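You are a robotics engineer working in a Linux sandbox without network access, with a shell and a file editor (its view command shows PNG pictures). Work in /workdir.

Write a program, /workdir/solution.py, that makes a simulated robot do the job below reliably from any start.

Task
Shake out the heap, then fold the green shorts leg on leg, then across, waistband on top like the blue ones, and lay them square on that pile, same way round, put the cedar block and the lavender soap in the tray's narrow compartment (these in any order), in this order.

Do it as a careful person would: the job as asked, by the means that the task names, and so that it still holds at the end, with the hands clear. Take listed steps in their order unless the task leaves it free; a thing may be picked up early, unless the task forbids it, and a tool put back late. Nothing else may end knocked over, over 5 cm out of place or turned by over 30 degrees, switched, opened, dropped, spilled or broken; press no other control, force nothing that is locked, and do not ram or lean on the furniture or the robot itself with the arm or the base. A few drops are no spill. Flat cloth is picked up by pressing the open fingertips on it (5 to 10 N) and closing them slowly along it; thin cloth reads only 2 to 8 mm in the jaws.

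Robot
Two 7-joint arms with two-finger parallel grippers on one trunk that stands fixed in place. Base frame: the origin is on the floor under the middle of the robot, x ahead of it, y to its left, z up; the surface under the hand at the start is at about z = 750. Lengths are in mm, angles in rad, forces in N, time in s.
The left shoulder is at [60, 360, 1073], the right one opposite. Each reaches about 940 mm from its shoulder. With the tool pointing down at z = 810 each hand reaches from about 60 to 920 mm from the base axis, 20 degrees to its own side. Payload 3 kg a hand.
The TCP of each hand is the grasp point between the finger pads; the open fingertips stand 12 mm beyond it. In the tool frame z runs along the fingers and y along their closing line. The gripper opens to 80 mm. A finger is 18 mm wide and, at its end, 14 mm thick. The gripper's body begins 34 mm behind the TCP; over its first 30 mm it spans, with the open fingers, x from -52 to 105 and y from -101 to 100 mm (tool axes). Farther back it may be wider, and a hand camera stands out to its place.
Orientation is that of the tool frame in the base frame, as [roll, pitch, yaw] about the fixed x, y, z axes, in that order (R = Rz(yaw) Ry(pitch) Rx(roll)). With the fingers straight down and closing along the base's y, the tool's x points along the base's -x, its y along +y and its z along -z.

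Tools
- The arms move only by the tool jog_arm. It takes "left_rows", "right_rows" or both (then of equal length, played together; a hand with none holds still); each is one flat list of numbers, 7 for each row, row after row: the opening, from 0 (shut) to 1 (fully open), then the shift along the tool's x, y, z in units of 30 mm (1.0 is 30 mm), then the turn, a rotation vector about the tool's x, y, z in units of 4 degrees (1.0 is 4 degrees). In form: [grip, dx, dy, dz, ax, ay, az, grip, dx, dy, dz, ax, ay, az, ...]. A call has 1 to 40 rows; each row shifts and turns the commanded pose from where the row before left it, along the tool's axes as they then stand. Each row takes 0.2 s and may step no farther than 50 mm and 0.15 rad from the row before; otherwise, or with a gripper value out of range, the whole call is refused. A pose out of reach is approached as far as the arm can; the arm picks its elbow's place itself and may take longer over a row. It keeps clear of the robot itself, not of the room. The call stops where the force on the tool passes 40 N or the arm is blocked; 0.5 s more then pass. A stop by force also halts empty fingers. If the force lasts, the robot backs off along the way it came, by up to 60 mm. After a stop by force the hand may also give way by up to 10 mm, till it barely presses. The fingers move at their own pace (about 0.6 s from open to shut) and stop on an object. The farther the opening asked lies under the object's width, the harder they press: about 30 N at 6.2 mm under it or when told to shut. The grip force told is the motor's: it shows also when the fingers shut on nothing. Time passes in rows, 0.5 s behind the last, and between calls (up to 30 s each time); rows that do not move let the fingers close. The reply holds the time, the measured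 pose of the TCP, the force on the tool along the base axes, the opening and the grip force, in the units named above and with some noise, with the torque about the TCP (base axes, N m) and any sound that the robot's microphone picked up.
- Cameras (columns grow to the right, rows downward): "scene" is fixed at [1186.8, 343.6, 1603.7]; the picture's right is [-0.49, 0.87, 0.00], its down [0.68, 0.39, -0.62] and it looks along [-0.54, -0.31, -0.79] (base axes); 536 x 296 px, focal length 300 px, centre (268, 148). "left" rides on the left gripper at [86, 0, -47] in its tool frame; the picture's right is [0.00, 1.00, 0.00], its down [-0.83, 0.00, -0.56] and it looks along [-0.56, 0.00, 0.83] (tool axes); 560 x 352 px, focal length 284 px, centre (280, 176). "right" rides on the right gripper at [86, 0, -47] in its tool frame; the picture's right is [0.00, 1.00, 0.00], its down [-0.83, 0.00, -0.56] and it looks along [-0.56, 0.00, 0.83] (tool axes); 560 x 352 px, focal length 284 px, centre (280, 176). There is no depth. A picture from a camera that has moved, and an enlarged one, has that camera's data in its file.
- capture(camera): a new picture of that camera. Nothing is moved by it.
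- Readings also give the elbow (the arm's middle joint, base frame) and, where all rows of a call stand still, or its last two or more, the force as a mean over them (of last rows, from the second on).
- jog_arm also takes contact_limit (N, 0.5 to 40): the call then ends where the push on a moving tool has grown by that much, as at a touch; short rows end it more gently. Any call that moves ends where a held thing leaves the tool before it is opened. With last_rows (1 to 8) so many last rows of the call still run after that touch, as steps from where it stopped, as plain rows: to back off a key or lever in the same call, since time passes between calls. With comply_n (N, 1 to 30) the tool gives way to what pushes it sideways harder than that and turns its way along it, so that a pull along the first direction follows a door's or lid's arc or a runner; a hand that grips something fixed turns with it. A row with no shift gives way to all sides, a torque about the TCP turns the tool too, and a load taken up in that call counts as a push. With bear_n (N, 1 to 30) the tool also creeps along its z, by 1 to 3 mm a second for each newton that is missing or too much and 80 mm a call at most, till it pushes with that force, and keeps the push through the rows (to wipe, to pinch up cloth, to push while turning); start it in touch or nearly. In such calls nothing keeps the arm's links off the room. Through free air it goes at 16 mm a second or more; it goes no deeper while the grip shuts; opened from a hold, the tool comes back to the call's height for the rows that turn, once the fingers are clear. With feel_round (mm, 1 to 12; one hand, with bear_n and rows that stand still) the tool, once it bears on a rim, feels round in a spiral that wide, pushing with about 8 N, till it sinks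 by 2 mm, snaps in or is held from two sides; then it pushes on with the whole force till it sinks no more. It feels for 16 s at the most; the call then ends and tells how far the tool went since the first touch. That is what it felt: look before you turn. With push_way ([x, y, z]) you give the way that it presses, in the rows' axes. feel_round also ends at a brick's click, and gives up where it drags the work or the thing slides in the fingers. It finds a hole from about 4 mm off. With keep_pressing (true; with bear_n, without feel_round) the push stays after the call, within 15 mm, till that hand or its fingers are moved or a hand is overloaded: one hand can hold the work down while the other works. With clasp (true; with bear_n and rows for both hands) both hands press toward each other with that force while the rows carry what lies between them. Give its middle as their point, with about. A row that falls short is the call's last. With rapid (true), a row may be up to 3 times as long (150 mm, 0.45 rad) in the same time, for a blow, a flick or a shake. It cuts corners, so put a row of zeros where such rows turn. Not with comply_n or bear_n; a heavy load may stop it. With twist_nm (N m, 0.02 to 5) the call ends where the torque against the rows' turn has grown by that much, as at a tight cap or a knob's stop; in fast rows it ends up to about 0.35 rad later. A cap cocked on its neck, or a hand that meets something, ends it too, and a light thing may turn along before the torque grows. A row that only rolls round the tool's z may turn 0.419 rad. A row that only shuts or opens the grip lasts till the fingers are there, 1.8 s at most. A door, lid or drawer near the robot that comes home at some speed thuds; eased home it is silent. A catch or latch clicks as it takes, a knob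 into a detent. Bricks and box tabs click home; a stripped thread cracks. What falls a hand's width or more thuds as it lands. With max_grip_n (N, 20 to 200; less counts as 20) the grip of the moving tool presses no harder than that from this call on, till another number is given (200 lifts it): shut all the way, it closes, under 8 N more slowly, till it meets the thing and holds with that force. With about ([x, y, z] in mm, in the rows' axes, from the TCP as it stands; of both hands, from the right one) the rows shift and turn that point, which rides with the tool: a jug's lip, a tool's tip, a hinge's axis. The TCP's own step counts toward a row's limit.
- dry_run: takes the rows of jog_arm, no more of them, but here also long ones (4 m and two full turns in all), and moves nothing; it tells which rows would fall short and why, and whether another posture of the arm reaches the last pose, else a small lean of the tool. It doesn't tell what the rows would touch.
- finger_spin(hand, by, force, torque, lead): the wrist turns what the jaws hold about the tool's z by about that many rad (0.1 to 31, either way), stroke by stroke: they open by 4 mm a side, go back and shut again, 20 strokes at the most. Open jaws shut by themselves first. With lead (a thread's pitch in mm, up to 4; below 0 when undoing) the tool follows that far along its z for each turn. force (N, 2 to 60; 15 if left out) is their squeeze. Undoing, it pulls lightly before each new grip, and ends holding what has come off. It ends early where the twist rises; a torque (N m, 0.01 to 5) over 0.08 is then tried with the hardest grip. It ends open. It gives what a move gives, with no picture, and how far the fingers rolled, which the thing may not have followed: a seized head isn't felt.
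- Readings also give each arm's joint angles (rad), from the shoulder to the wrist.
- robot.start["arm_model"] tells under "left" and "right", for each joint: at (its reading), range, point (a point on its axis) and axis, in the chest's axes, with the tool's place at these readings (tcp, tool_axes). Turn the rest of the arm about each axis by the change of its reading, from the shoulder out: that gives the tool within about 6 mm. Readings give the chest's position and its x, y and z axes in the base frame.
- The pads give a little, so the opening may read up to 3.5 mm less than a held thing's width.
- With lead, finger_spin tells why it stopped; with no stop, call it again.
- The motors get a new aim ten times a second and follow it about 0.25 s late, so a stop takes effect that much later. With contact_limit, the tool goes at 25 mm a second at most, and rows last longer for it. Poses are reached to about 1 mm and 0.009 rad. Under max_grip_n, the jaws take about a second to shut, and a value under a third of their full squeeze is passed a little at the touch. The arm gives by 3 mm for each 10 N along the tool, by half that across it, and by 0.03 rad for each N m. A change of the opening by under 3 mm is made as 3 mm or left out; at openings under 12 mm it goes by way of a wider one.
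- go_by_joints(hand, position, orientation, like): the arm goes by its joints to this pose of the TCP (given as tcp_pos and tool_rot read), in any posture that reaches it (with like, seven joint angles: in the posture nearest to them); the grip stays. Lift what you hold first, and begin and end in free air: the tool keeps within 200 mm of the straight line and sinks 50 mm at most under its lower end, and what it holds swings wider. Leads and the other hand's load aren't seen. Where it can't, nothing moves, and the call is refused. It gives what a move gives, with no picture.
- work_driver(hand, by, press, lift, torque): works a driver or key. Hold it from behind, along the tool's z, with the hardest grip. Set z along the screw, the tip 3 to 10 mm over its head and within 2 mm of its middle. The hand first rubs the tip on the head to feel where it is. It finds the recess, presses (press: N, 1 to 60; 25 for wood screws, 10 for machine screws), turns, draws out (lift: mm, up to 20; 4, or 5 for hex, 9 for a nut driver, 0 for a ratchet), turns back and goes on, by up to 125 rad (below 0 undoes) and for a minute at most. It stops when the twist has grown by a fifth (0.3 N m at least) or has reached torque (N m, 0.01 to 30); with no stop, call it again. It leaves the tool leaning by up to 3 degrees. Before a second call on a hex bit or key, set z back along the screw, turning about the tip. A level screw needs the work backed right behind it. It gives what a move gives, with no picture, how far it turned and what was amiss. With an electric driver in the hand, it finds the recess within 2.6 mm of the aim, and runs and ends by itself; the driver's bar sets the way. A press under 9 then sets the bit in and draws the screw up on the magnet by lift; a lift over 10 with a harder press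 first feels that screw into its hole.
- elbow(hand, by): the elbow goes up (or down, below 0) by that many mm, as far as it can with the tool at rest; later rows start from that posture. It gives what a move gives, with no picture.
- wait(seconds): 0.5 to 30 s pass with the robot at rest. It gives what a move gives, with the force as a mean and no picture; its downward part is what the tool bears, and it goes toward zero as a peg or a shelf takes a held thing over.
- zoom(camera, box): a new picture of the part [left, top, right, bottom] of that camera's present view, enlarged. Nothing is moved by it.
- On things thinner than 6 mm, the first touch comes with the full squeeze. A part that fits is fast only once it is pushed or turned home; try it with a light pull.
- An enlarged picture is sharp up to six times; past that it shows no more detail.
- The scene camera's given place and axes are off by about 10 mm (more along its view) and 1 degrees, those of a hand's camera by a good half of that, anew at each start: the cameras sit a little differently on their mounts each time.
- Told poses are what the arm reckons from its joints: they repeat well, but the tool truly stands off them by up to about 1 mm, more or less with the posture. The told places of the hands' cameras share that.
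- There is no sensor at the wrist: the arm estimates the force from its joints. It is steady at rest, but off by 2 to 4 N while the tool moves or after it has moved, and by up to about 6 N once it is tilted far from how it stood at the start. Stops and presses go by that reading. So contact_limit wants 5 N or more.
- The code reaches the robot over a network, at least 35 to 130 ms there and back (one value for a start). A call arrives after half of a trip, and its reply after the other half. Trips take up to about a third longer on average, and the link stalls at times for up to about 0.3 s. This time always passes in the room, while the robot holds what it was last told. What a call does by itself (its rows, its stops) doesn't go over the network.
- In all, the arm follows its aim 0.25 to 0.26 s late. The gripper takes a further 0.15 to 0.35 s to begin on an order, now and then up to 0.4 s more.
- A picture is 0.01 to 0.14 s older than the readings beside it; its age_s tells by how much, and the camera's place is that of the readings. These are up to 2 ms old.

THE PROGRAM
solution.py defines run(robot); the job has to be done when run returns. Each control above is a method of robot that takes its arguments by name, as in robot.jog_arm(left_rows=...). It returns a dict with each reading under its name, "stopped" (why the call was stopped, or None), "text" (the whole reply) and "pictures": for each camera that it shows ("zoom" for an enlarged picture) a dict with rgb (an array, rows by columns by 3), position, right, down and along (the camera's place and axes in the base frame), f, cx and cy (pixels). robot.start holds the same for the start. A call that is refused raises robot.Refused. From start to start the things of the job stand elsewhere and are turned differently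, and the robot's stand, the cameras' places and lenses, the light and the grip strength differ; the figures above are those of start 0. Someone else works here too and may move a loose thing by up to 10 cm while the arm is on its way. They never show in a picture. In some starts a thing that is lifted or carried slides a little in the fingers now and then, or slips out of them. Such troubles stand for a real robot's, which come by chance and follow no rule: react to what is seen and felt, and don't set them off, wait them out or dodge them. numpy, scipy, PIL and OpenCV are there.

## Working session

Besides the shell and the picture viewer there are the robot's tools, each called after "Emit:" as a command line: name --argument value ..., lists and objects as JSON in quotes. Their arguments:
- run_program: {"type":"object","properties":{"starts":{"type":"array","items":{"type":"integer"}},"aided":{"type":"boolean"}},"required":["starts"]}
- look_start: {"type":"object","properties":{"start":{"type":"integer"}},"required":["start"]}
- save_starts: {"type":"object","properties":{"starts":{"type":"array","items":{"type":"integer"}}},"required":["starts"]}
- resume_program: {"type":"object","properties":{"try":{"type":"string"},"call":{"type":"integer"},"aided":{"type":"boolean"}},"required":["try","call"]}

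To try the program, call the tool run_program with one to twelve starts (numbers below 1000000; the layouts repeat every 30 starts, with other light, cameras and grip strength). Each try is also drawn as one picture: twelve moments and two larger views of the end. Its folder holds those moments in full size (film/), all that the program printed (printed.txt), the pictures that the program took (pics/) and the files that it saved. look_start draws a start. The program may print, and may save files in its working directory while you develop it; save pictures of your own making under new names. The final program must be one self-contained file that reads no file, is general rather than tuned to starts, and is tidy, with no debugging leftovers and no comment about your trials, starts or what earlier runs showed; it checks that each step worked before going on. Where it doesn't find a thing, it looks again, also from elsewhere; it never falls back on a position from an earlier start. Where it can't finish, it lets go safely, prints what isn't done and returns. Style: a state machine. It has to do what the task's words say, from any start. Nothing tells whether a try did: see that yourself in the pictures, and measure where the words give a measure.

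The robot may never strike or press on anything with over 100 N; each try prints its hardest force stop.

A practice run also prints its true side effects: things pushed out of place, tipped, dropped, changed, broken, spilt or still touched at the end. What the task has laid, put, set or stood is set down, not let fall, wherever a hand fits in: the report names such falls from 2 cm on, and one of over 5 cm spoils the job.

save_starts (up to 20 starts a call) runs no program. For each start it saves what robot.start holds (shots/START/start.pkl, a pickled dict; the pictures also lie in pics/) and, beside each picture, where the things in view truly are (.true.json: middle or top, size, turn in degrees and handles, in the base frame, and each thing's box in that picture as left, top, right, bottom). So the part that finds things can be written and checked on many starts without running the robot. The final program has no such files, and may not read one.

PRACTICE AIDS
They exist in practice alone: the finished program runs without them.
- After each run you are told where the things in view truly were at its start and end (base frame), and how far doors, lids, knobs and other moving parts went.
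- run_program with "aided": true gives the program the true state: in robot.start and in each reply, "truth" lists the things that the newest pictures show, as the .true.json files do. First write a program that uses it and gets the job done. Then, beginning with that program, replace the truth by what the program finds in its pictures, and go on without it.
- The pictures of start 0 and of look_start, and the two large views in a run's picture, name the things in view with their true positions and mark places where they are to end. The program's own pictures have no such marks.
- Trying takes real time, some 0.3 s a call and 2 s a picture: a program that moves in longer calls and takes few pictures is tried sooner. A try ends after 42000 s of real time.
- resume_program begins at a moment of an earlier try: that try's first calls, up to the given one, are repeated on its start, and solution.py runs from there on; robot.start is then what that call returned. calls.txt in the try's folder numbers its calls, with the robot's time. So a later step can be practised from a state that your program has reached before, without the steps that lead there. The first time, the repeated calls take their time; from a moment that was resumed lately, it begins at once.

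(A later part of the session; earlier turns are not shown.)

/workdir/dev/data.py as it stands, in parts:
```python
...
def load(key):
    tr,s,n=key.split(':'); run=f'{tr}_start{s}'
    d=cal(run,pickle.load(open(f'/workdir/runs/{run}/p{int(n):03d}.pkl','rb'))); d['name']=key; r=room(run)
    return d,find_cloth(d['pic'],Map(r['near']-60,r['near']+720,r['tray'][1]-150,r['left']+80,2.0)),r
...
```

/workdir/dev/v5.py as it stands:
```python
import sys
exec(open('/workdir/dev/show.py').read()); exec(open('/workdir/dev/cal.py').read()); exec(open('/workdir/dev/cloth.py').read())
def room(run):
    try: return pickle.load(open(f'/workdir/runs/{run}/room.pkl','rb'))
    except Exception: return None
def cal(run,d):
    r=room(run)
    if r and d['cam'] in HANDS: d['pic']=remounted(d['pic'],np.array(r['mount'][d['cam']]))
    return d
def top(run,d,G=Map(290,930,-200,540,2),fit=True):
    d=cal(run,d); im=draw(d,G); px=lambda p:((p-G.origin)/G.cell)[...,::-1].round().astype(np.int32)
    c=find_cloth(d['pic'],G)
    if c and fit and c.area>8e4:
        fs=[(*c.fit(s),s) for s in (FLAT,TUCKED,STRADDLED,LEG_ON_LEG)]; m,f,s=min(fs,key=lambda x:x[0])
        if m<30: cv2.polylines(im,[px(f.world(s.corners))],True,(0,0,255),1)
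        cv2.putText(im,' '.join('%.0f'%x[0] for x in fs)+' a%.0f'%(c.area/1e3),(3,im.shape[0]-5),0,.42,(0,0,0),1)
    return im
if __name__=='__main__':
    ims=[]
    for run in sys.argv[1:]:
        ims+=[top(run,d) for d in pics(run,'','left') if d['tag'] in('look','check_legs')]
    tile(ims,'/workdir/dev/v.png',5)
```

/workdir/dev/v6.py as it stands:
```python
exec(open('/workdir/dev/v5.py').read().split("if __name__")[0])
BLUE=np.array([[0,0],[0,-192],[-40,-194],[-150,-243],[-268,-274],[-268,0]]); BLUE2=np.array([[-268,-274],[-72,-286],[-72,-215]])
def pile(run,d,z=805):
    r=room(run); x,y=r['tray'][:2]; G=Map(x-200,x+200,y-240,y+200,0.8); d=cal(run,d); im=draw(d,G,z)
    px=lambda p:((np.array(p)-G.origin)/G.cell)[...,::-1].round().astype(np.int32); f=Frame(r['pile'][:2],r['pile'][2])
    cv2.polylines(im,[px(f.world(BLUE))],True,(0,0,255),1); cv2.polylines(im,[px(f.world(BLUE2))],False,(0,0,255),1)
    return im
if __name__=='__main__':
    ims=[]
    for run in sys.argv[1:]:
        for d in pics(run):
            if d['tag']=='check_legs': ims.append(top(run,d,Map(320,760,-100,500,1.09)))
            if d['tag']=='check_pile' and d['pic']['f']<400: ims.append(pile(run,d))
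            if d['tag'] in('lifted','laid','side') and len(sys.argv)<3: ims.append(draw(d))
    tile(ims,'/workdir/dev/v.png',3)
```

```bash
cd /workdir && cat dev/cloth.py && cat dev/dbg2.py dev/e12.py dev/v10.py
```

```text
# ---------------------------------------------------------------- the shorts

def mirrored(half):
    return half + [(x, -y) for x, y in half[::-1] if y]


class Shape:
    """An outline of the shorts: the origin is the middle of the waist, the legs point to -x."""

    def __init__(self, corners):
        self.corners = np.array(corners, float)
        edges = zip(self.corners, np.roll(self.corners, -1, 0))
        self.outline = np.vstack([np.linspace(a, b, int(np.linalg.norm(b - a) / 2), False) for a, b in edges])
        self.tree = cKDTree(self.outline)
        moments = cv2.moments(self.corners.astype(np.float32))
        self.area = moments["m00"]
        self.middle = np.array([moments["m10"], moments["m01"]]) / self.area


WAIST, HEM, LENGTH = 195.0, 277.0, 462.0
FOLD_AT = 261.0            # from the waist to the cross fold
ONE_SIDE = [(0, 0), (0, WAIST), (-40, WAIST + 2), (-130, 236), (-260, 266), (-LENGTH, HEM), (-442, 33), (-265, 14),
            (-250, 0)]
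FLAT = Shape(mirrored(ONE_SIDE))
TUCKED = Shape(mirrored([(-18, 0), (0, 167), (-35, 158), (-200, 208), (-450, 250), (-465, 60), (-285, 12),
                         (-280, 0)]))
STRADDLED = Shape(mirrored([(4, 0), (0, 187), (-45, 190), (-150, 232), (-260, 255), (-440, 282), (-448, 255),
                            (-285, 0)]))
LEG_ON_LEG = Shape([(x, -y) for x, y in ONE_SIDE])
PACKET = Shape([(0, 0), (0, -192), (-40, -194), (-72, -210), (-72, -286), (-268, -274), (-268, 0)])


class Corner:
    """A tip of the cloth's outline and the way into the cloth from there."""

    def __init__(self, tip, inward):
        self.tip, self.inward = np.array(tip, float), unit(inward)


class Cloth:
    """The shorts as they lie, seen from above."""

    def __init__(self, grid, mask):
        self.points = grid.xy[mask]
        self.outline = grid.outline(mask)
        self.area = grid.area(mask)
        self.cell = grid.cell
        self.middle = grid.xy.reshape(-1, 2)[np.argmax(ndimage.distance_transform_edt(mask))]
        self.sparse = grid.xy[::3, ::3][mask[::3, ::3]]

    def around(self, point, radius):
        return self.points[np.linalg.norm(self.points - point, axis=1) < radius]

    def corner_at(self, tip):
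        return Corner(tip, self.around(tip, 50.0).mean(0) - tip)

    def corner(self, outward, near=None, radius=80.0):
        """The outline's farthest tip in a direction, within the radius if a place is named."""
        outline = self.outline
        if near is not None:
            distance = np.linalg.norm(outline - near, axis=1)
            outline = outline[distance < max(radius, distance.min() + 20.0)]
        reach = outline @ unit(outward)
        best = outline[np.argmax(reach)]
        level = (reach > reach.max() - 3.0) & (np.linalg.norm(outline - best, axis=1) < 30.0)
        return self.corner_at(outline[level].mean(0))

    def tips(self):
        """The outline's corners, the sharpest first."""
        outline = self.outline[::3]
        fullness = np.array([(np.linalg.norm(self.sparse - p, axis=1) < 45.0).sum() for p in outline])
        fullness = fullness * (3 * self.cell) ** 2 / (np.pi * 45.0 ** 2)
        tips = []
        for i in np.argsort(fullness):
            if fullness[i] < 0.45 and all(np.linalg.norm(outline[i] - t.tip) > 70.0 for t in tips):
                tips.append(self.corner_at(outline[i]))
        return tips

    def spans(self, first, second):
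        """Whether the cloth fills the straight line between two corners."""
        line = np.linspace(first.tip + 15.0 * first.inward, second.tip + 15.0 * second.inward, 20)
        return cKDTree(self.sparse).query(line)[0].max() < 12.0

    def fit(self, shape):
        """The mean gap between the shape's outline and the cloth's at their best match, and that frame."""
        tree, seen, drawn = cKDTree(self.outline), self.outline[::7], shape.outline[::7]

        def frame(pose):
            return Frame(pose[:2] - Frame([0.0, 0.0], pose[2]).world(shape.middle), wrap(pose[2]))

        def gaps(pose):
            placed = frame(pose)
            return np.concatenate([shape.tree.query(placed.local(seen))[0], tree.query(placed.world(drawn))[0]])

        poses = [np.array([*self.sparse.mean(0), yaw]) for yaw in range(0, 360, 10)]
        means = np.array([gaps(pose).mean() for pose in poses])
        lows = [i for i in np.argsort(means) if means[i] <= min(means[i - 1], means[(i + 1) % 36])]
        fits = [optimize.least_squares(gaps, poses[i], loss="soft_l1", f_scale=10.0, x_scale=[1.0, 1.0, 0.2],
                                       max_nfev=12) for i in lows[:3]]
        best = min(fits, key=lambda fit: fit.fun.mean())
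        return best.fun.mean(), frame(best.x)

    def waist_corner(self, frame, side):
        return self.corner(np.array([1.0, 0.75 * side]) @ frame.axes, frame.world([0.0, WAIST * side]))

    def hem_corner(self, frame, side):
        return self.corner(np.array([-1.0, 0.75 * side]) @ frame.axes, frame.world([-450.0, 260.0 * side]))

    def cross_line(self, frame):
        """The two edges of the shorts, lying leg on leg, at the line of the cross fold."""
        local = frame.local(self.outline)
        waist = np.median(local[(local[:, 0] > -90.0) & (abs(local[:, 1] + WAIST / 2) < 60.0), 0])
        band = local[abs(local[:, 0] - waist + FOLD_AT - 8.0) < 14.0, 1]
        return {hand: np.array([waist - FOLD_AT, np.median(band[(band + 100.0) * SIDE[hand] > 0])]) for hand in HANDS}

    def middle_line(self, frame):
        """Where to pinch the waistband's middle and the gap between the legs; None if the band is rolled over."""
        local = frame.local(self.outline)
        gap = local[(abs(local[:, 1]) < 70.0) & (abs(local[:, 0] + 300.0) < 120.0)]
        crotch = gap[gap[:, 0] > gap[:, 0].max() - 5.0].mean(0) if len(gap) else np.array([-250.0, 0.0])
        waist = np.median(local[(abs(local[:, 1] - crotch[1]) < 25.0) & (local[:, 0] > -120.0), 0])
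        if waist - crotch[0] < 250.0:
            return None
        between = np.array([min(crotch[0] - 20.0, -340.0), crotch[1]])
        while between[0] < crotch[0] - 20.0:
            row = gap[abs(gap[:, 0] - between[0]) < 4.0, 1]
            if len(row) == 0 or np.ptp(row) < 58.0:
                between[1] = (row.min() + row.max()) / 2 if len(row) else between[1]
                break
            between[0] += 5.0
        return frame.world([waist - 32.0, 0.7 * crotch[1]]), frame.world(between)


def find_cloth(pic, grid, least=8000.0, z=TABLE_Z + 5.0):
    mask = cloth_mask(grid, pic, z)
    return Cloth(grid, mask) if grid.area(mask) > least else None


def hanging_length(pic, hand_pos):
    """How far the cloth reaches down from the hand, in a picture taken from the side."""
    rows, columns = np.nonzero(largest(ndimage.binary_opening(likeness(pic, "green") > 0, iterations=2)))
    if len(rows) < 500:
        return None
    ways = ((columns[:, None] - pic["cx"]) * pic["right"] + (rows[:, None] - pic["cy"]) * pic["down"]
            + pic["f"] * pic["along"])
    toward = unit((hand_pos - pic["position"])[:2])
    depth = (hand_pos - pic["position"])[:2] @ toward / np.maximum(ways[:, :2] @ toward, 1.0)
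    return hand_pos[2] - np.percentile(pic["position"][2] + depth * ways[:, 2], 0.1)


# ---------------------------------------------------------------- grasps

def clearance(pos, rot, opening, obstacles):
    """The least gap from the gripper's body to the table and from body or fingers to an obstacle."""
    fingers = [[x, s * (opening / 2 + y), TIP] for x in (-9, 9) for s in (-1, 1) for y in (0, 16)]
    points = pos + np.vstack([BODY, fingers]) @ rot.T
    heights = points[:, 2] - TABLE_Z
    return min([heights[:len(BODY)].min()]
               + [np.hypot(box.distance(points), np.maximum(heights - box.size[2], 0.0)).min()
                  for box in obstacles])


def attainable(hand, pos, rot):
    stretch, roll = wrist_state(hand, pos, rot)
    return WRIST_NEAR < stretch < WRIST_REACH and -198.0 < roll < 108.0


class Pinch:
    """Where and how a hand stands to pinch up cloth, and by how much it is to turn later."""

    def __init__(self, xy, yaw, lean, opening, floor, later):
        self.xy, self.yaw, self.opening = np.array(xy, float), yaw, opening
        self.tilt = direction(yaw) * lean
        self.rot = orientation(yaw, self.tilt)
        self.pos = at(xy, floor + 9.0 * abs(np.sin(np.radians(lean)))) - self.rot[:, 2] * TIP
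        self.later, self.corner, self.bite = later, None, 0.0


def plan_pinch(hand, xy, closing, obstacles, later=0.0, leeway=90.0, opening=76.0, floor=TABLE_Z,
               facing=None):
    """The most upright pinch that closes near the given heading and leaves room for a later turn."""
    azimuth = heading(at(xy, 0.0) - SHOULDER[hand])
    options = []
    for off in np.arange(-leeway, leeway + 1.0, 10.0):
        for flip in (90.0, -90.0):
            yaw = wrist_yaw(hand, at(xy, 0.0), closing + off + flip)
            strain = max(abs(yaw + t - azimuth + 45.0 * SIDE[hand]) for t in (0.0, later))
            for lean in (0, 5, -5, 10, -10, 14, -15, -20, -25, -30, -35, -40):
                cost = 0.6 * abs(off) + abs(lean) + 0.04 * strain + max(strain - 135.0, 0.0)
                if facing is not None and abs(wrap(yaw - facing)) > 100.0:
                    cost += 20.0
                options.append((cost, yaw, lean))
    for _, yaw, lean in sorted(options):
        pinch = Pinch(xy, yaw, lean, opening, floor, later)
        if attainable(hand, pinch.pos, pinch.rot) and clearance(pinch.pos, pinch.rot, opening, obstacles) > 6.0:
            return pinch
    return None


class Carry:
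    """How the right hand takes a block, and how it stands to set it down."""

    def __init__(self, take, put, width):
        self.take, self.put, self.width = take, put, width


def plan_carry(block, spot, floor, near_block, near_spot):
    """Grips across the block's width if there is room, else across its length; the block stays level."""
    outward = unit(block.origin - SHOULDER["right"][:2])
    options = [(cost + abs(lean) + 3.0 * side + 2.0 * abs(off), quarter, spare, flip + off, lean, side, end)
               for cost, quarter, spare in ((0, 0, 24), (8, 0, 16), (25, 90, 14), (40, 0, 10))
               for flip in (0, 180) for off in (0, -10, 10) for end in (90, -90)
               for lean in (0, -10, 10, -20, -25, -30) for side in (0, 4, 8, 12, 16)]
    for _, quarter, spare, flip, lean, side, end in sorted(options):
        opening = min(block.size[0 if quarter else 1] + spare, 80.0)
        pos = at(block.origin, TABLE_Z + TIP + 5.0 + opening / 2 * np.sin(np.radians(side)))
        yaw = wrist_yaw("right", pos, block.yaw + quarter + flip)
        slant = np.array([lean, side * np.sign(direction(yaw + 90.0) @ outward)])
        take = Way(pos, yaw, slant @ Frame(pos, yaw).axes, opening / 80.0)
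        pos = at(spot.world([0.0, 10.0 if quarter else 1.0]), pos[2] + floor)
        yaw = wrist_yaw("right", pos, spot.yaw + end)
        put = Way(pos, yaw, slant @ Frame(pos, yaw).axes)
        if all(attainable("right", way.pos, orientation(way.yaw, way.tilt))
               and way.pos[2] > lowest_height(orientation(way.yaw, way.tilt))
               and clearance(way.pos, orientation(way.yaw, way.tilt), opening, boxes) > 4.0
               for way, boxes in ((take, near_block), (put, near_spot))):
            return Carry(take, put, block.size[0 if quarter else 1])
    return None

def note(*a):
    with np.printoptions(precision=1,suppress=True):
        dlog('  #',*[round(float(x),2) if isinstance(x,float) else x for x in a])
LIMIT=1e9; STOP=lambda job,name:False
def _step(self,state):
    name=state.__name__; self.arms.tag=name
    if STOP(self,name): return None
    if self.arms.last.get('clock',0)>LIMIT and name in('look','fetch'): dlog('TIME'); return None
    try: r=state()
    except (Mishap,self.arms.robot.Refused) as m:
        note('MISHAP',name,m); r=self.recover
    if name in('look','check_legs') and r: note('->',r.__name__,self.hold if r.__name__ in('take_corners',) else '',self.lays[-3:],self.cloth and self.cloth.area)
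    if name=='check_pile' and self.cloth:
        l=self.pile.local(self.cloth.outline); note('packet',l.min(0),l.max(0),self.cloth.area,self.neat)
    if name=='survey' and self.pile:
        room=dict(mount={h:self.mount[h].round(3).tolist() for h in HANDS},near=float(self.near),left=float(self.left),tray=[*self.tray.origin.round(1).tolist(),round(float(self.tray.yaw),2)],pile=[*self.pile.origin.round(1).tolist(),round(float(self.pile.yaw),2)],blocks={n:[*b.origin.round(1).tolist(),round(float(b.yaw),1)] for n,b in self.blocks.items()})
        dlog('ROOM',room); _pickle.dump(room,open('room.pkl','wb'))
    if name=='put_block': note('put',self.block and self.tray.local(self.block.origin))
    return r
Job.step=_step
def _from(self,state):
    while state:
        self.visits[state.__name__]+=1; state=self.step(state)
Job.run_from=_from
_fit=Cloth.fit
def _fitted(self,shape):
    g,f=_fit(self,shape); note('fit',[k for k,v in globals().items() if v is shape][0],g,f.origin,f.yaw); return g,f
Cloth.fit=_fitted
_hl=hanging_length
def hanging_length(*a):
    r=_hl(*a); note('length',r); return r
_pb=Job.plan_block
def _planned(self,name,block):
    r=_pb(self,name,block); note('carry',name,block.origin,block.yaw,r and r.__dict__); return r
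Job.plan_block=_planned
_aim=Job.aim
def _aimed(self,p):
    r=_aim(self,p); note('aim',*[x for h in p for x in (p[h].corner.tip,r[h].corner.tip)]); return r
Job.aim=_aimed
def furnish(job,room):
    job.mount={h:np.array(v) for h,v in room['mount'].items()}; job.near=room['near']; job.left=room['left']
    job.tray=Box(room['tray'][:2],room['tray'][2],TRAY); job.pile=Frame(room['pile'][:2],room['pile'][2])
    job.blocks={n:Box(b[:2],b[2],BLOCKS[n][1]) for n,b in room['blocks'].items()}; job.recover=job.let_go
    _pickle.dump(room,open('room.pkl','wb'))
def snap(job,tag):
    old=getattr(job.arms,'tag',''); job.arms.tag=tag; job.arms.zoom('scene',[110,20,380,200]); job.arms.tag=old
Way.__repr__=lambda w:f'Way({np.round(w.pos)},{w.yaw:.0f},{np.round(w.tilt)},{w.grip})'

LIMIT=300
exec(open('/workdir/dev/v6.py').read().split("if __name__")[0].replace("exec(open('/workdir/dev/v5.py').read().split(\"","pass#") if 0 else open('/workdir/dev/v5.py').read().split("if __name__")[0])
BLUE=PACKET.corners
def pile(run,d,z=801,cell=1.25):
    r=room(run); x,y=r['tray'][:2]; G=Map(x-190,x+190,y-230,y+150,cell); d=cal(run,d); im=draw(d,G,z)
    px=lambda p:((np.array(p)-G.origin)/G.cell)[...,::-1].round().astype(np.int32); f=Frame(r['pile'][:2],r['pile'][2])
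    cv2.polylines(im,[px(f.world(BLUE))],True,(0,0,255),1); return im
def bright(im): return np.clip(255*(im/255.)**.7,0,255).astype(np.uint8)
if __name__=='__main__':
    tr=sys.argv[1]; rows=[]
    for s in sys.argv[2:]:
        run=f'{tr}_start{s}'; ds=pics(run); r=room(run); n=r['near']; last=None
        for i,d in enumerate(ds):
            if d['tag']=='look' and d['cam']=='left': last=d
            if d['tag']=='check_legs':
                a=draw(cal(run,last),Map(n+150,n+530,-60,440,1.25)); b=draw(cal(run,d),Map(n,n+380,r['left']-600,r['left']-30,1.25))
                nxt=[e for e in ds[i+1:] if e['tag'] in('check_pile','check_legs')][:1]
                c=pile(run,nxt[0]) if nxt and nxt[0]['tag']=='check_pile' else np.zeros((304,304,3),np.uint8)
                rows.append(bright(np.hstack([a[:304,:400],b[:304,:456],c[:304,:304]])))
    if len(rows)%2: rows.append(rows[0]*0)
    im=np.vstack([np.hstack(rows[i:i+2]) for i in range(0,len(rows),2)]); k=min(1,2000/im.shape[1]); cv2.imwrite('/workdir/dev/v.png',cv2.resize(im,None,fx=k,fy=k,interpolation=cv2.INTER_AREA))
```

```bash
cd /workdir && sed -n 359,385p dev/job.py && python3 dev/v10.py 021 0 11 17 18 20 15 16 3 9 13 19
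```

```text
    def look(self):
        """Sees how the shorts lie and picks the hold that takes them furthest."""
        last = self.lays[-1]
        cloth = self.see_cloth(last == "waist")
        if cloth is None:
            return self.survey
        if last == "heap" or self.misses > 1 or cloth.area < 0.4 * FLAT.area:
            return self.lift_heap
        shapes = (FLAT, TUCKED) if last == "waist" else (FLAT, TUCKED, STRADDLED)
        gap, frame = min((cloth.fit(shape) for shape in shapes), key=lambda fit: fit[0])
        if last == "waist":
            if gap < 19.0 and abs(frame.yaw) < 25.0 and self.choose_middle_line(frame):
                return self.fold_legs
            chosen = gap < 30.0 and self.choose_hems(frame)
        elif gap < 21.0:
            chosen = self.choose_waist(frame) or self.choose_hems(frame)
        else:
            twisted = last == "hems" and gap < 28.0 and abs(frame.yaw) > 155.0
            chosen = twisted and self.choose_tips("seam")
        stuck = self.lays[-3:] == ["hems"] * 3
        return self.take_corners if chosen or not stuck and self.choose_tips("hems") else self.lift_heap

    def lift_heap(self):
        """Takes the heap by one of its tips."""
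        tips = self.cloth.tips() + [self.cloth.corner(direction(a)) for a in (90, 45, 0, 135, -45, 180, -90)]
        tips.sort(key=lambda c: sum(np.linalg.norm(c.tip - old) < 30.0 for old in self.missed))
        for corner in tips:
```

View /workdir/dev/v.png

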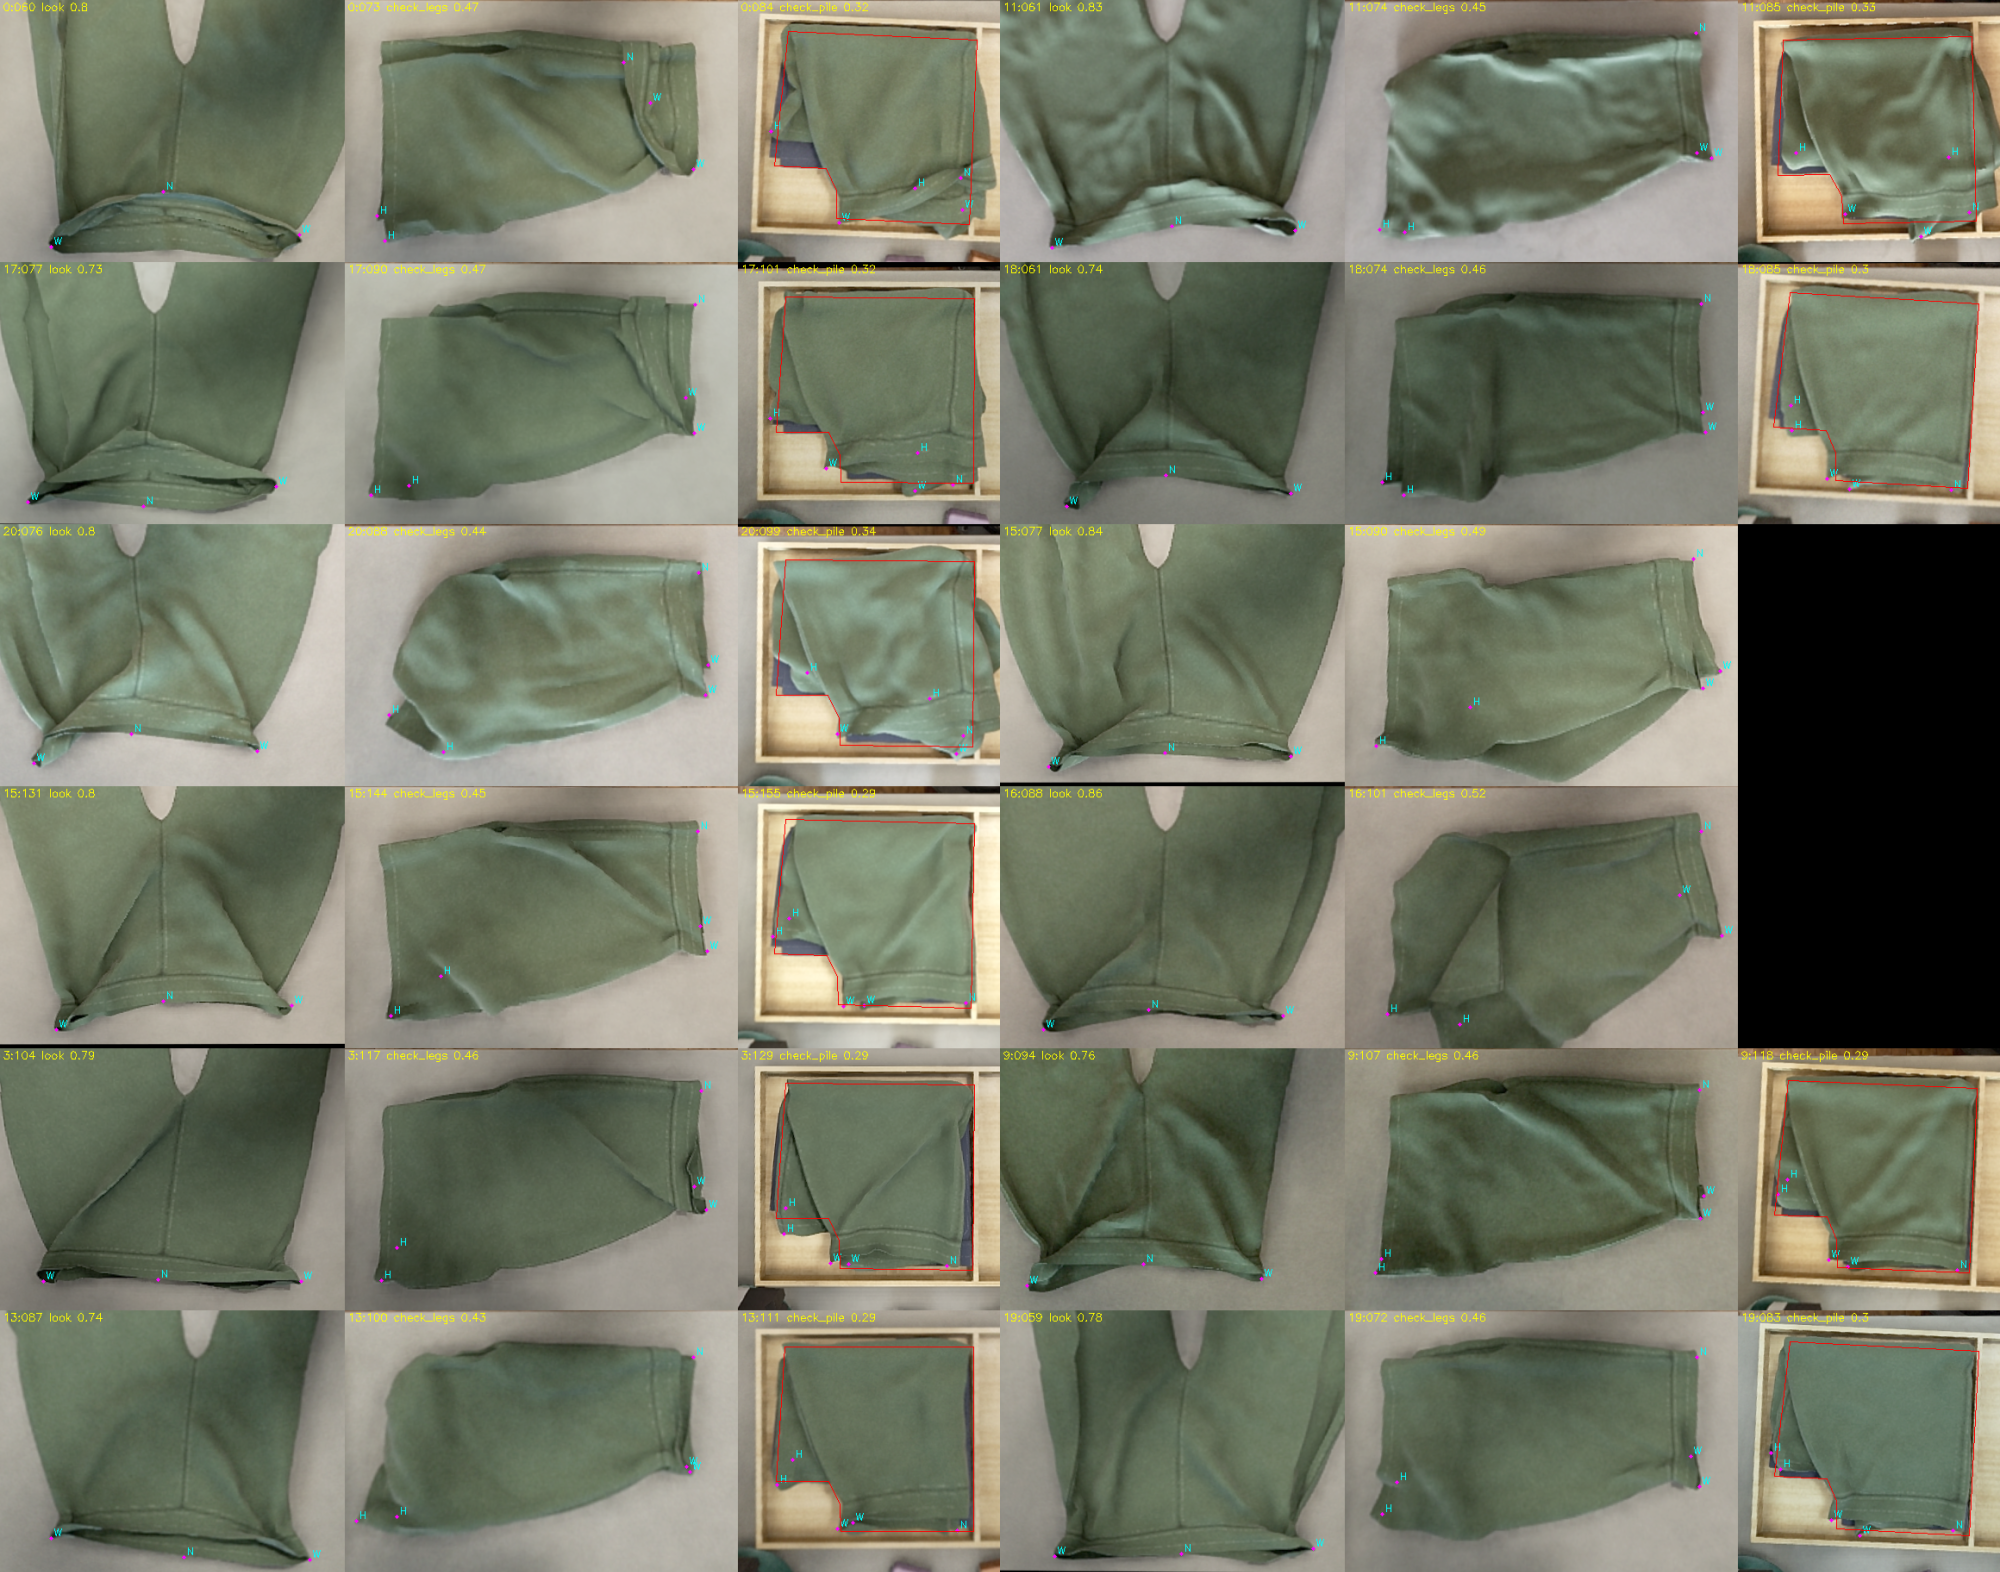

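```bash
cd /workdir && ls -d */ | head -30; ls tries 2>/dev/null | tail -15; cat dev/l.sh; cat dev/dbg.py
```

```text
__pycache__/
dev/
pics/
runs/
shots/
start0/
#!/bin/bash
grep -v 'capture\|zoom' /workdir/runs/$1/log.txt | sed 's/; the commanded pose.*//' | cut -c1-${2:-210}

import time as _time, pickle as _pickle
_T0=_time.time(); _LOG=open('log.txt','w'); _DATA=[]
def dlog(*a):
    print(*a,file=_LOG,flush=True)
_call=Arms.call
def _logged(self,name,**k):
    r=_call(self,name,**k)
    self.n=getattr(self,'n',0)+1
    if name=='go_by_joints' or name=='capture' and getattr(self,'tag','') in('look','check_legs','check_pile'): dlog('  % joints',name,*[np.round(self.last[h+'_joint angles'],1) for h in HANDS])
    extra=[l for l in r['text'].split('\n') if not l.startswith(('stops so far','left_','right_','chest','clock','left joints','right joints','pictures'))]
    t=truth(r) or {}
    if name in('capture','zoom'):
        for c,p in r['pictures'].items():
            _pickle.dump({'pic':p,'cam':k['camera'],'truth':r.get('truth'),'tcp':{h:(self.pos(h),self.rot(h),self.gap(h)) for h in HANDS},'tag':getattr(self,'tag','')},open(f'p{self.n:03d}.pkl','wb'))
        dlog(f"[{self.n}] {name} {k['camera']} {getattr(self,'tag','')}")
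    else:
        f=lambda v:' '.join(f'{x:.0f}' for x in v)
        dlog(f"[{self.n} {r.get('clock',0):.1f}s {_time.time()-_T0:.0f}r] {getattr(self,'tag','')} "+' '.join(f"{h[0].upper()}({f(self.pos(h))}) g{self.gap(h)} f({f(self.force(h))})" for h in HANDS),'|',' / '.join(f(c) for c in t.get('own_corners',[])+[t.get('neck',[])]),t.get('lies_open',''),t.get('top_z',''),' '.join(extra)[:400])
    return r
Arms.call=_logged
_play=Arms.play
def _played(self,tracks,**o):
    ok=_play(self,tracks,**o)
    if not ok and not self.last['stopped']:
        dlog('  # OFF',{h:((self.pos(h)-t[-1][0]).round(),round(Rotation.from_matrix(t[-1][1].T@self.rot(h)).magnitude(),3),np.round(self.last[h+'_joint angles'],2)) for h,t in tracks.items()})
    return ok
Arms.play=_played
def truth(r,name='green shorts'):
    for x in r.get('truth') or []:
        if x['name']==name: return x
def variant(robot,n):
    return int(abs(robot.start['left_tcp_pos'][0]*10+robot.start['right_tcp_pos'][1]*30))%n
```

```bash
cd /workdir && for d in runs/019_* runs/021_*; do echo -n "$(basename $d): "; grep -E "fold_across|packet" $d/log.txt | grep -E "^\[.*s .*fold_across|packet" | awk '/packet/{print "  =>" $0; next} {print}' | sed -E 's/^\[[0-9]+ [0-9.]+s [0-9]+r\] fold_across L\([^)]*\) (g[0-9.]+) f\([^)]*\) R\([^)]*\) (g[0-9.]+).*/\1,\2/' | tr '\n' ' ' | sed -E 's/g[5-9][0-9]\.[0-9],g[5-9][0-9]\.[0-9] //g' | cut -c1-250; echo; done
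```

```text
019_start0: 
019_start1: g18.6,g19.0 g9.1,g9.5 g7.6,g4.9   =>  # packet [-280.1 -288.4] [ 2.2 12.3] 71365.5 True 

019_start11: 
019_start12: g18.0,g18.3 g6.3,g6.9 g6.0,g6.6   =>  # packet [-283.1 -296.5] [ 4.9 -0.4] 68897.25 True 

019_start13: 
019_start14: g8.2,g6.6 g7.0,g6.2   =>  # packet [-282.1 -286.6] [-2.7 -2.5] 70013.25 True 

019_start15: g11.5,g9.4 g6.7,g7.4   =>  # packet [-285.1 -290.1] [25.2 -0.3] 72636.75 False 

019_start2: g8.9,g9.2 g8.9,g8.9   =>  # packet [-276.7 -289.2] [9.6 2.5] 70056.0 True 

019_start3: g7.0,g6.5 g6.8,g6.5   =>  # packet [-279.5 -290.5] [26.5  0.8] 72200.25 False 

019_start5: g6.6,g7.0 g6.6,g6.4   =>  # packet [-275. -284.] [-2.   2.5] 68865.75 True 

019_start6: 
019_start9: 
021_start0: g5.7,g8.6 g5.5,g3.9   =>  # packet [-280.8 -292.1] [20.9 35.2] 75845.25 False 

021_start11: g7.9,g6.5 g6.8,g4.7   =>  # packet [-281.4 -278.8] [23.9 48.3] 76034.25 False 

021_start13: g7.6,g6.5 g6.1,g6.1   =>  # packet [-280.5 -290. ] [ 3. -5.] 69084.0 True 

021_start15: g8.0,g6.6 g6.7,g6.2   =>  # packet [-277.6 -286.6] [3.6 6.4] 67203.0 True 

021_start16: 
021_start17: g7.6,g4.1 g6.4,g3.9   =>  # packet [-283.4 -296.9] [18.5 16.9] 75676.5 False 

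021_start18: g8.1,g7.3 g7.0,g6.2   =>  # packet [-282.2 -280.9] [ 9.1 -1.1] 71619.75 False 

021_start19: g8.0,g8.4 g6.4,g6.6   =>  # packet [-276.8 -296.5] [ 5.4 -2. ] 70368.75 True 

021_start20: g6.8,g4.4 g4.4,g4.4   =>  # packet [-290.1 -293.2] [15.3 58.5] 78466.5 False 

021_start3: g4.7,g6.0 g4.4,g5.5   =>  # packet [-273.7 -288.5] [ 2.1 -1.9] 69079.5 True 

021_start6: 
021_start9: g7.0,g8.3 g6.4,g7.4   =>  # packet [-280.6 -289.6] [ 2.5 -3.1] 69727.5 True 
```

```bash
cd /workdir && cat dev/v5.py | head -40; cat dev/v9.py; grep -n "fold_legs\|check_legs\|fold_across\|lay_on" runs/021_start11/log.txt | cut -c1-260
```

```text
import sys
exec(open('/workdir/dev/show.py').read()); exec(open('/workdir/dev/cal.py').read()); exec(open('/workdir/dev/cloth.py').read())
def room(run):
    try: return pickle.load(open(f'/workdir/runs/{run}/room.pkl','rb'))
    except Exception: return None
def cal(run,d):
    r=room(run)
    if r and d['cam'] in HANDS: d['pic']=remounted(d['pic'],np.array(r['mount'][d['cam']]))
    return d
def top(run,d,G=Map(290,930,-200,540,2),fit=True):
    d=cal(run,d); im=draw(d,G); px=lambda p:((p-G.origin)/G.cell)[...,::-1].round().astype(np.int32)
    c=find_cloth(d['pic'],G)
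    if c and fit and c.area>8e4:
        fs=[(*c.fit(s),s) for s in (FLAT,TUCKED,STRADDLED,LEG_ON_LEG)]; m,f,s=min(fs,key=lambda x:x[0])
        if m<30: cv2.polylines(im,[px(f.world(s.corners))],True,(0,0,255),1)
        cv2.putText(im,' '.join('%.0f'%x[0] for x in fs)+' a%.0f'%(c.area/1e3),(3,im.shape[0]-5),0,.42,(0,0,0),1)
    return im
if __name__=='__main__':
    ims=[]
    for run in sys.argv[1:]:
        ims+=[top(run,d) for d in pics(run,'','left') if d['tag'] in('look','check_legs')]
    tile(ims,'/workdir/dev/v.png',5)
exec(open('/workdir/dev/v5.py').read().split("if __name__")[0])
# usage: v9.py TRY x0 x1 y0 y1 cell cols start:call ...
tr=sys.argv[1]; x0,x1,y0,y1,c=map(float,sys.argv[2:7]); ims=[]
for a in sys.argv[8:]:
    s,n=a.split(':'); run=f'{tr}_start{s}'
    d=pickle.load(open(f'/workdir/runs/{run}/p{int(n):03d}.pkl','rb')); d['name']=a; d=cal(run,d)
    dx=50*(int(s)%30==23)
    im=draw(d,Map(x0+dx,x1+dx,y0-dx,y1-dx,c)); ims.append(np.clip(im*1.45,0,255).astype('u1'))
tile(ims,'/workdir/dev/v.png',int(sys.argv[7]))
78:  # -> fold_legs  ['heap', 'ends', 'waist'] 204164.0
79:[62 141.1s 1563r] fold_legs L(786 182 838) g79.6 f(1 1 0) R(508 178 836) g79.6 f(2 -2 2) | 397 -122 768 / 383 423 768 / 821 361 778 / 847 18 766 / 818 189 755 0.83 786.0 
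80:[63 142.3s 1566r] fold_legs L(786 182 838) g79.6 f(0 1 0) R(510 178 771) g79.6 f(1 -2 0) | 397 -122 768 / 383 423 768 / 821 361 778 / 847 18 766 / 818 189 755 0.83 786.0 
81:[64 146.1s 1606r] fold_legs L(786 182 838) g79.6 f(1 2 0) R(510 178 766) g34.9 f(2 2 6) | 393 -106 762 / 382 417 765 / 816 364 777 / 843 16 766 / 819 189 755 0.82 786.0 
82:[65 147.8s 1615r] fold_legs L(786 182 838) g79.6 f(1 2 0) R(506 178 808) g79.6 f(2 -4 1) | 393 -106 762 / 382 418 765 / 817 364 777 / 843 16 766 / 819 189 755 0.82 786.0 
83:[66 149.1s 1622r] fold_legs L(786 182 774) g79.6 f(1 -0 -0) R(506 178 771) g79.6 f(0 -2 -0) | 393 -106 762 / 382 418 765 / 817 364 777 / 843 16 766 / 819 189 755 0.82 786.0 
84:[67 153.3s 1681r] fold_legs L(787 182 766) g5.8 f(-0 -0 7) R(507 179 766) g4.0 f(2 -2 7) | 384 -79 762 / 373 383 766 / 828 333 782 / 845 45 768 / 818 189 781 0.75 790.0 
85:[68 157.9s 1769r] fold_legs L(740 374 1096) g5.8 f(1 1 -1) R(741 93 1094) g4.0 f(2 -1 -3) | 796 11 808 / 780 29 805 / 691 412 931 / 766 423 941 / 733 404 1111 0.15 1113.0 
86:[69 160.6s 1815r] fold_legs L(741 374 1095) g5.8 f(1 1 -1) R(742 92 1093) g4.0 f(2 -2 -1) | 878 23 835 / 845 31 819 / 674 408 937 / 751 424 939 / 733 404 1110 0.15 1112.0 
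87:[70 165.1s 1911r] fold_legs L(420 374 776) g5.8 f(0 0 1) R(420 94 776) g4.0 f(1 -0 4) | 670 -44 760 / 677 -10 755 / 563 415 751 / 558 422 786 / 412 403 791 0.43 795.0 
88:[71 167.2s 1947r] fold_legs L(420 374 776) g35.6 f(0 0 1) R(420 93 777) g35.6 f(0 0 0) | 670 -44 761 / 677 -10 754 / 563 415 751 / 559 421 786 / 399 407 785 0.44 795.0 
89:[72 170.4s 1965r] check_legs L(455 192 1262) g79.9 f(-0 2 0) R(533 -339 1122) g79.9 f(1 -0 2) | 670 -44 761 / 677 -10 754 / 563 415 751 / 559 422 785 / 388 407 770 0.45 795.0 
91:[73 175.7s 1969r] check_legs L(455 192 1261) g79.9 f(0 1 0) R(534 -342 1121) g79.9 f(1 -2 -1) | 670 -44 761 / 677 -10 754 / 563 415 751 / 559 422 785 / 388 407 770 0.45 795.0 
93:[74] capture left check_legs
95:  # -> fold_across  ['waist', 'creased', 'heap'] 113076.0
96:[75] capture right fold_across
97:[76 180.0s 1974r] fold_across L(408 154 837) g76.0 f(1 1 -0) R(641 166 834) g76.0 f(2 -1 2) | 670 -44 761 / 677 -10 754 / 563 415 751 / 559 422 785 / 388 407 770 0.45 795.0 
98:[77 181.2s 1979r] fold_across L(408 154 775) g76.0 f(-0 0 1) R(640 166 771) g76.0 f(1 -1 2) | 671 -43 763 / 677 -10 753 / 563 415 751 / 559 421 786 / 388 407 771 0.45 795.0 
99:[78 189.8s 2136r] fold_across L(409 154 767) g7.9 f(2 2 8) R(641 167 767) g6.5 f(1 -2 8) | 675 -7 769 / 671 0 752 / 570 388 752 / 563 393 788 / 396 386 777 0.39 797.0 
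100:[79 194.3s 2221r] fold_across L(526 280 1088) g6.8 f(0 0 -2) R(524 46 1088) g4.7 f(0 -1 -0) | 499 31 899 / 468 237 771 / 554 219 792 / 583 112 847 / 614 266 864 0.13 1108.0 
101:[80 200.5s 2323r] lay_on_pile L(344 -274 1090) g6.8 f(-0 -1 -3) R(350 -509 1090) g4.3 f(-1 -1 0) | 325 -523 900 / 274 -304 780 / 356 -330 798 / 395 -434 850 / 433 -313 874 0.12 1111.0 
102:[81 203.0s 2376r] lay_on_pile L(420 -274 811) g8.3 f(3 -0 7) R(425 -508 807) g5.0 f(1 -3 4) | 574 -513 793 / 582 -286 790 / 702 -327 790 / 661 -438 802 / 651 -260 818 0.31 831.0 
103:[82 209.9s 2482r] lay_on_pile L(421 -274 814) g30.6 f(-0 -2 -0) R(425 -508 806) g29.9 f(-0 -1 1) | 574 -512 792 / 582 -286 790 / 702 -327 787 / 662 -437 801 / 653 -260 815 0.32 830.0 
104:[83 211.8s 2496r] lay_on_pile L(375 -274 842) g30.2 f(-0 -1 -0) R(380 -508 842) g29.9 f(1 -1 -1) | 575 -512 792 / 582 -286 790 / 702 -327 788 / 662 -437 801 / 653 -260 814 0.33 830.0 
```

```bash
cd /workdir && python3 - <<'E'
import pickle,glob
for run in ['021_start9','021_start19','021_start3','021_start13','021_start15','021_start18']:
    for f in sorted(glob.glob(f'runs/{run}/p*.pkl')):
        d=pickle.load(open(f,'rb'))
        if d['tag']=='check_pile':
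            for t in d['truth']:
                if 'shorts' in t['name']: print(run,{k:v for k,v in t.items() if k!='box'})
E
```

```text
021_start9 {'name': 'green shorts', 'centre': [509.0, -413.0, 799.0], 'corners': [[664.0, -298.0, 803.0], [406.0, -282.0, 818.0], [387.0, -547.0, 808.0], [652.0, -493.0, 799.0]], 'top_z': 828.0, 'own_corners': [[538.0, -556.0, 792.0], [558.0, -567.0, 797.0], [665.0, -465.0, 796.0], [650.0, -489.0, 807.0]], 'lies_open': 0.29, 'neck': [662.0, -306.0, 813.0]}
021_start9 {'name': 'folded blue shorts', 'centre': [535.0, -438.0, 780.0], 'size': [317.0, 278.0, 16.0], 'yaw': -92.0, 'tilt': 0, 'foot_top_z': [772.0, 788.0]}
021_start9 {'name': 'folded blue shorts', 'centre': [518.0, -448.0, 764.0], 'size': [317.0, 278.0, 16.0], 'yaw': -93.0, 'tilt': 0, 'foot_top_z': [753.0, 774.0]}
021_start19 {'name': 'green shorts', 'centre': [514.0, -369.0, 798.0], 'corners': [[663.0, -250.0, 792.0], [400.0, -238.0, 810.0], [386.0, -506.0, 803.0], [569.0, -515.0, 806.0]], 'top_z': 829.0, 'own_corners': [[552.0, -525.0, 808.0], [572.0, -508.0, 817.0], [673.0, -400.0, 801.0], [648.0, -440.0, 806.0]], 'lies_open': 0.3, 'neck': [658.0, -268.0, 816.0]}
021_start19 {'name': 'folded blue shorts', 'centre': [537.0, -390.0, 780.0], 'size': [317.0, 278.0, 16.0], 'yaw': -92.0, 'tilt': 0, 'foot_top_z': [772.0, 788.0]}
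021_start19 {'name': 'folded blue shorts', 'centre': [520.0, -400.0, 764.0], 'size': [317.0, 278.0, 16.0], 'yaw': -93.0, 'tilt': 0, 'foot_top_z': [753.0, 774.0]}
021_start3 {'name': 'green shorts', 'centre': [533.0, -376.0, 799.0], 'corners': [[673.0, -260.0, 806.0], [415.0, -252.0, 800.0], [407.0, -503.0, 816.0], [623.0, -520.0, 801.0]], 'top_z': 837.0, 'own_corners': [[594.0, -515.0, 791.0], [627.0, -510.0, 807.0], [678.0, -421.0, 789.0], [661.0, -440.0, 822.0]], 'lies_open': 0.29, 'neck': [670.0, -279.0, 811.0]}
021_start3 {'name': 'folded blue shorts', 'centre': [551.0, -395.0, 780.0], 'size': [317.0, 278.0, 16.0], 'yaw': -89.0, 'tilt': 0, 'foot_top_z': [772.0, 788.0]}
021_start3 {'name': 'folded blue shorts', 'centre': [535.0, -407.0, 764.0], 'size': [317.0, 278.0, 16.0], 'yaw': -91.0, 'tilt': 0, 'foot_top_z': [753.0, 774.0]}
021_start13 {'name': 'green shorts', 'centre': [528.0, -375.0, 800.0], 'corners': [[613.0, -523.0, 803.0], [683.0, -261.0, 794.0], [416.0, -242.0, 806.0], [410.0, -509.0, 819.0]], 'top_z': 827.0, 'own_corners': [[613.0, -523.0, 803.0], [580.0, -506.0, 790.0], [667.0, -431.0, 821.0], [675.0, -416.0, 789.0]], 'lies_open': 0.29, 'neck': [683.0, -261.0, 794.0]}
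021_start13 {'name': 'folded blue shorts', 'centre': [551.0, -395.0, 780.0], 'size': [317.0, 278.0, 16.0], 'yaw': -89.0, 'tilt': 0, 'foot_top_z': [772.0, 788.0]}
021_start13 {'name': 'folded blue shorts', 'centre': [535.0, -407.0, 764.0], 'size': [317.0, 278.0, 16.0], 'yaw': -91.0, 'tilt': 0, 'foot_top_z': [753.0, 774.0]}
021_start15 {'name': 'green shorts', 'centre': [509.0, -368.0, 800.0], 'corners': [[561.0, -526.0, 813.0], [654.0, -238.0, 810.0], [404.0, -239.0, 813.0], [393.0, -500.0, 796.0]], 'top_z': 829.0, 'own_corners': [[539.0, -511.0, 792.0], [561.0, -526.0, 813.0], [669.0, -400.0, 790.0], [658.0, -426.0, 816.0]], 'lies_open': 0.29, 'neck': [653.0, -254.0, 815.0]}
021_start15 {'name': 'folded blue shorts', 'centre': [536.0, -397.0, 780.0], 'size': [317.0, 278.0, 16.0], 'yaw': -90.0, 'tilt': 0, 'foot_top_z': [772.0, 788.0]}
021_start15 {'name': 'folded blue shorts', 'centre': [519.0, -410.0, 764.0], 'size': [317.0, 278.0, 16.0], 'yaw': -91.0, 'tilt': 0, 'foot_top_z': [753.0, 774.0]}
021_start18 {'name': 'green shorts', 'centre': [517.0, -368.0, 798.0], 'corners': [[673.0, -257.0, 799.0], [396.0, -251.0, 812.0], [393.0, -502.0, 803.0], [655.0, -452.0, 799.0]], 'top_z': 820.0, 'own_corners': [[557.0, -508.0, 790.0], [592.0, -504.0, 797.0], [679.0, -419.0, 794.0], [657.0, -449.0, 808.0]], 'lies_open': 0.3, 'neck': [669.0, -274.0, 816.0]}
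021_start18 {'name': 'folded blue shorts', 'centre': [537.0, -394.0, 780.0], 'size': [317.0, 278.0, 16.0], 'yaw': -92.0, 'tilt': 0, 'foot_top_z': [772.0, 788.0]}
021_start18 {'name': 'folded blue shorts', 'centre': [520.0, -403.0, 764.0], 'size': [317.0, 278.0, 16.0], 'yaw': -94.0, 'tilt': 0, 'foot_top_z': [753.0, 774.0]}
```

```bash
cd /workdir && ls runs/021_start9 | grep -v '^p[0-9]' ; ls runs/021_start9/film; cat runs/021_start9/printed.txt | head -30; cat start0/pics/000_scene.json | head -c 1500; ls shots/0/pics shots/0
```

```text
calls.txt
film
film.png
log.txt
pics
printed.txt
room.pkl
solution.py
00_0s.png
01_28s.png
02_51s.png
03_68s.png
04_86s.png
05_109s.png
06_143s.png
07_168s.png
08_207s.png
09_248s.png
10_313s.png
11_351s.png
The job is done.
{"position": [1186.8, 343.6, 1603.7], "right": [-0.4925, 0.8703, 0.0], "down": [0.6832, 0.3866, -0.6195], "along": [-0.5391, -0.3051, -0.785], "f": 299.5, "cx": 268.0, "cy": 148.0, "age_s": 0.048}shots/0:
pics
start.pkl

shots/0/pics:
000_left.json
000_left.png
000_left.true.json
000_right.json
000_right.png
000_right.true.json
000_scene.json
000_scene.png
000_scene.true.json
```

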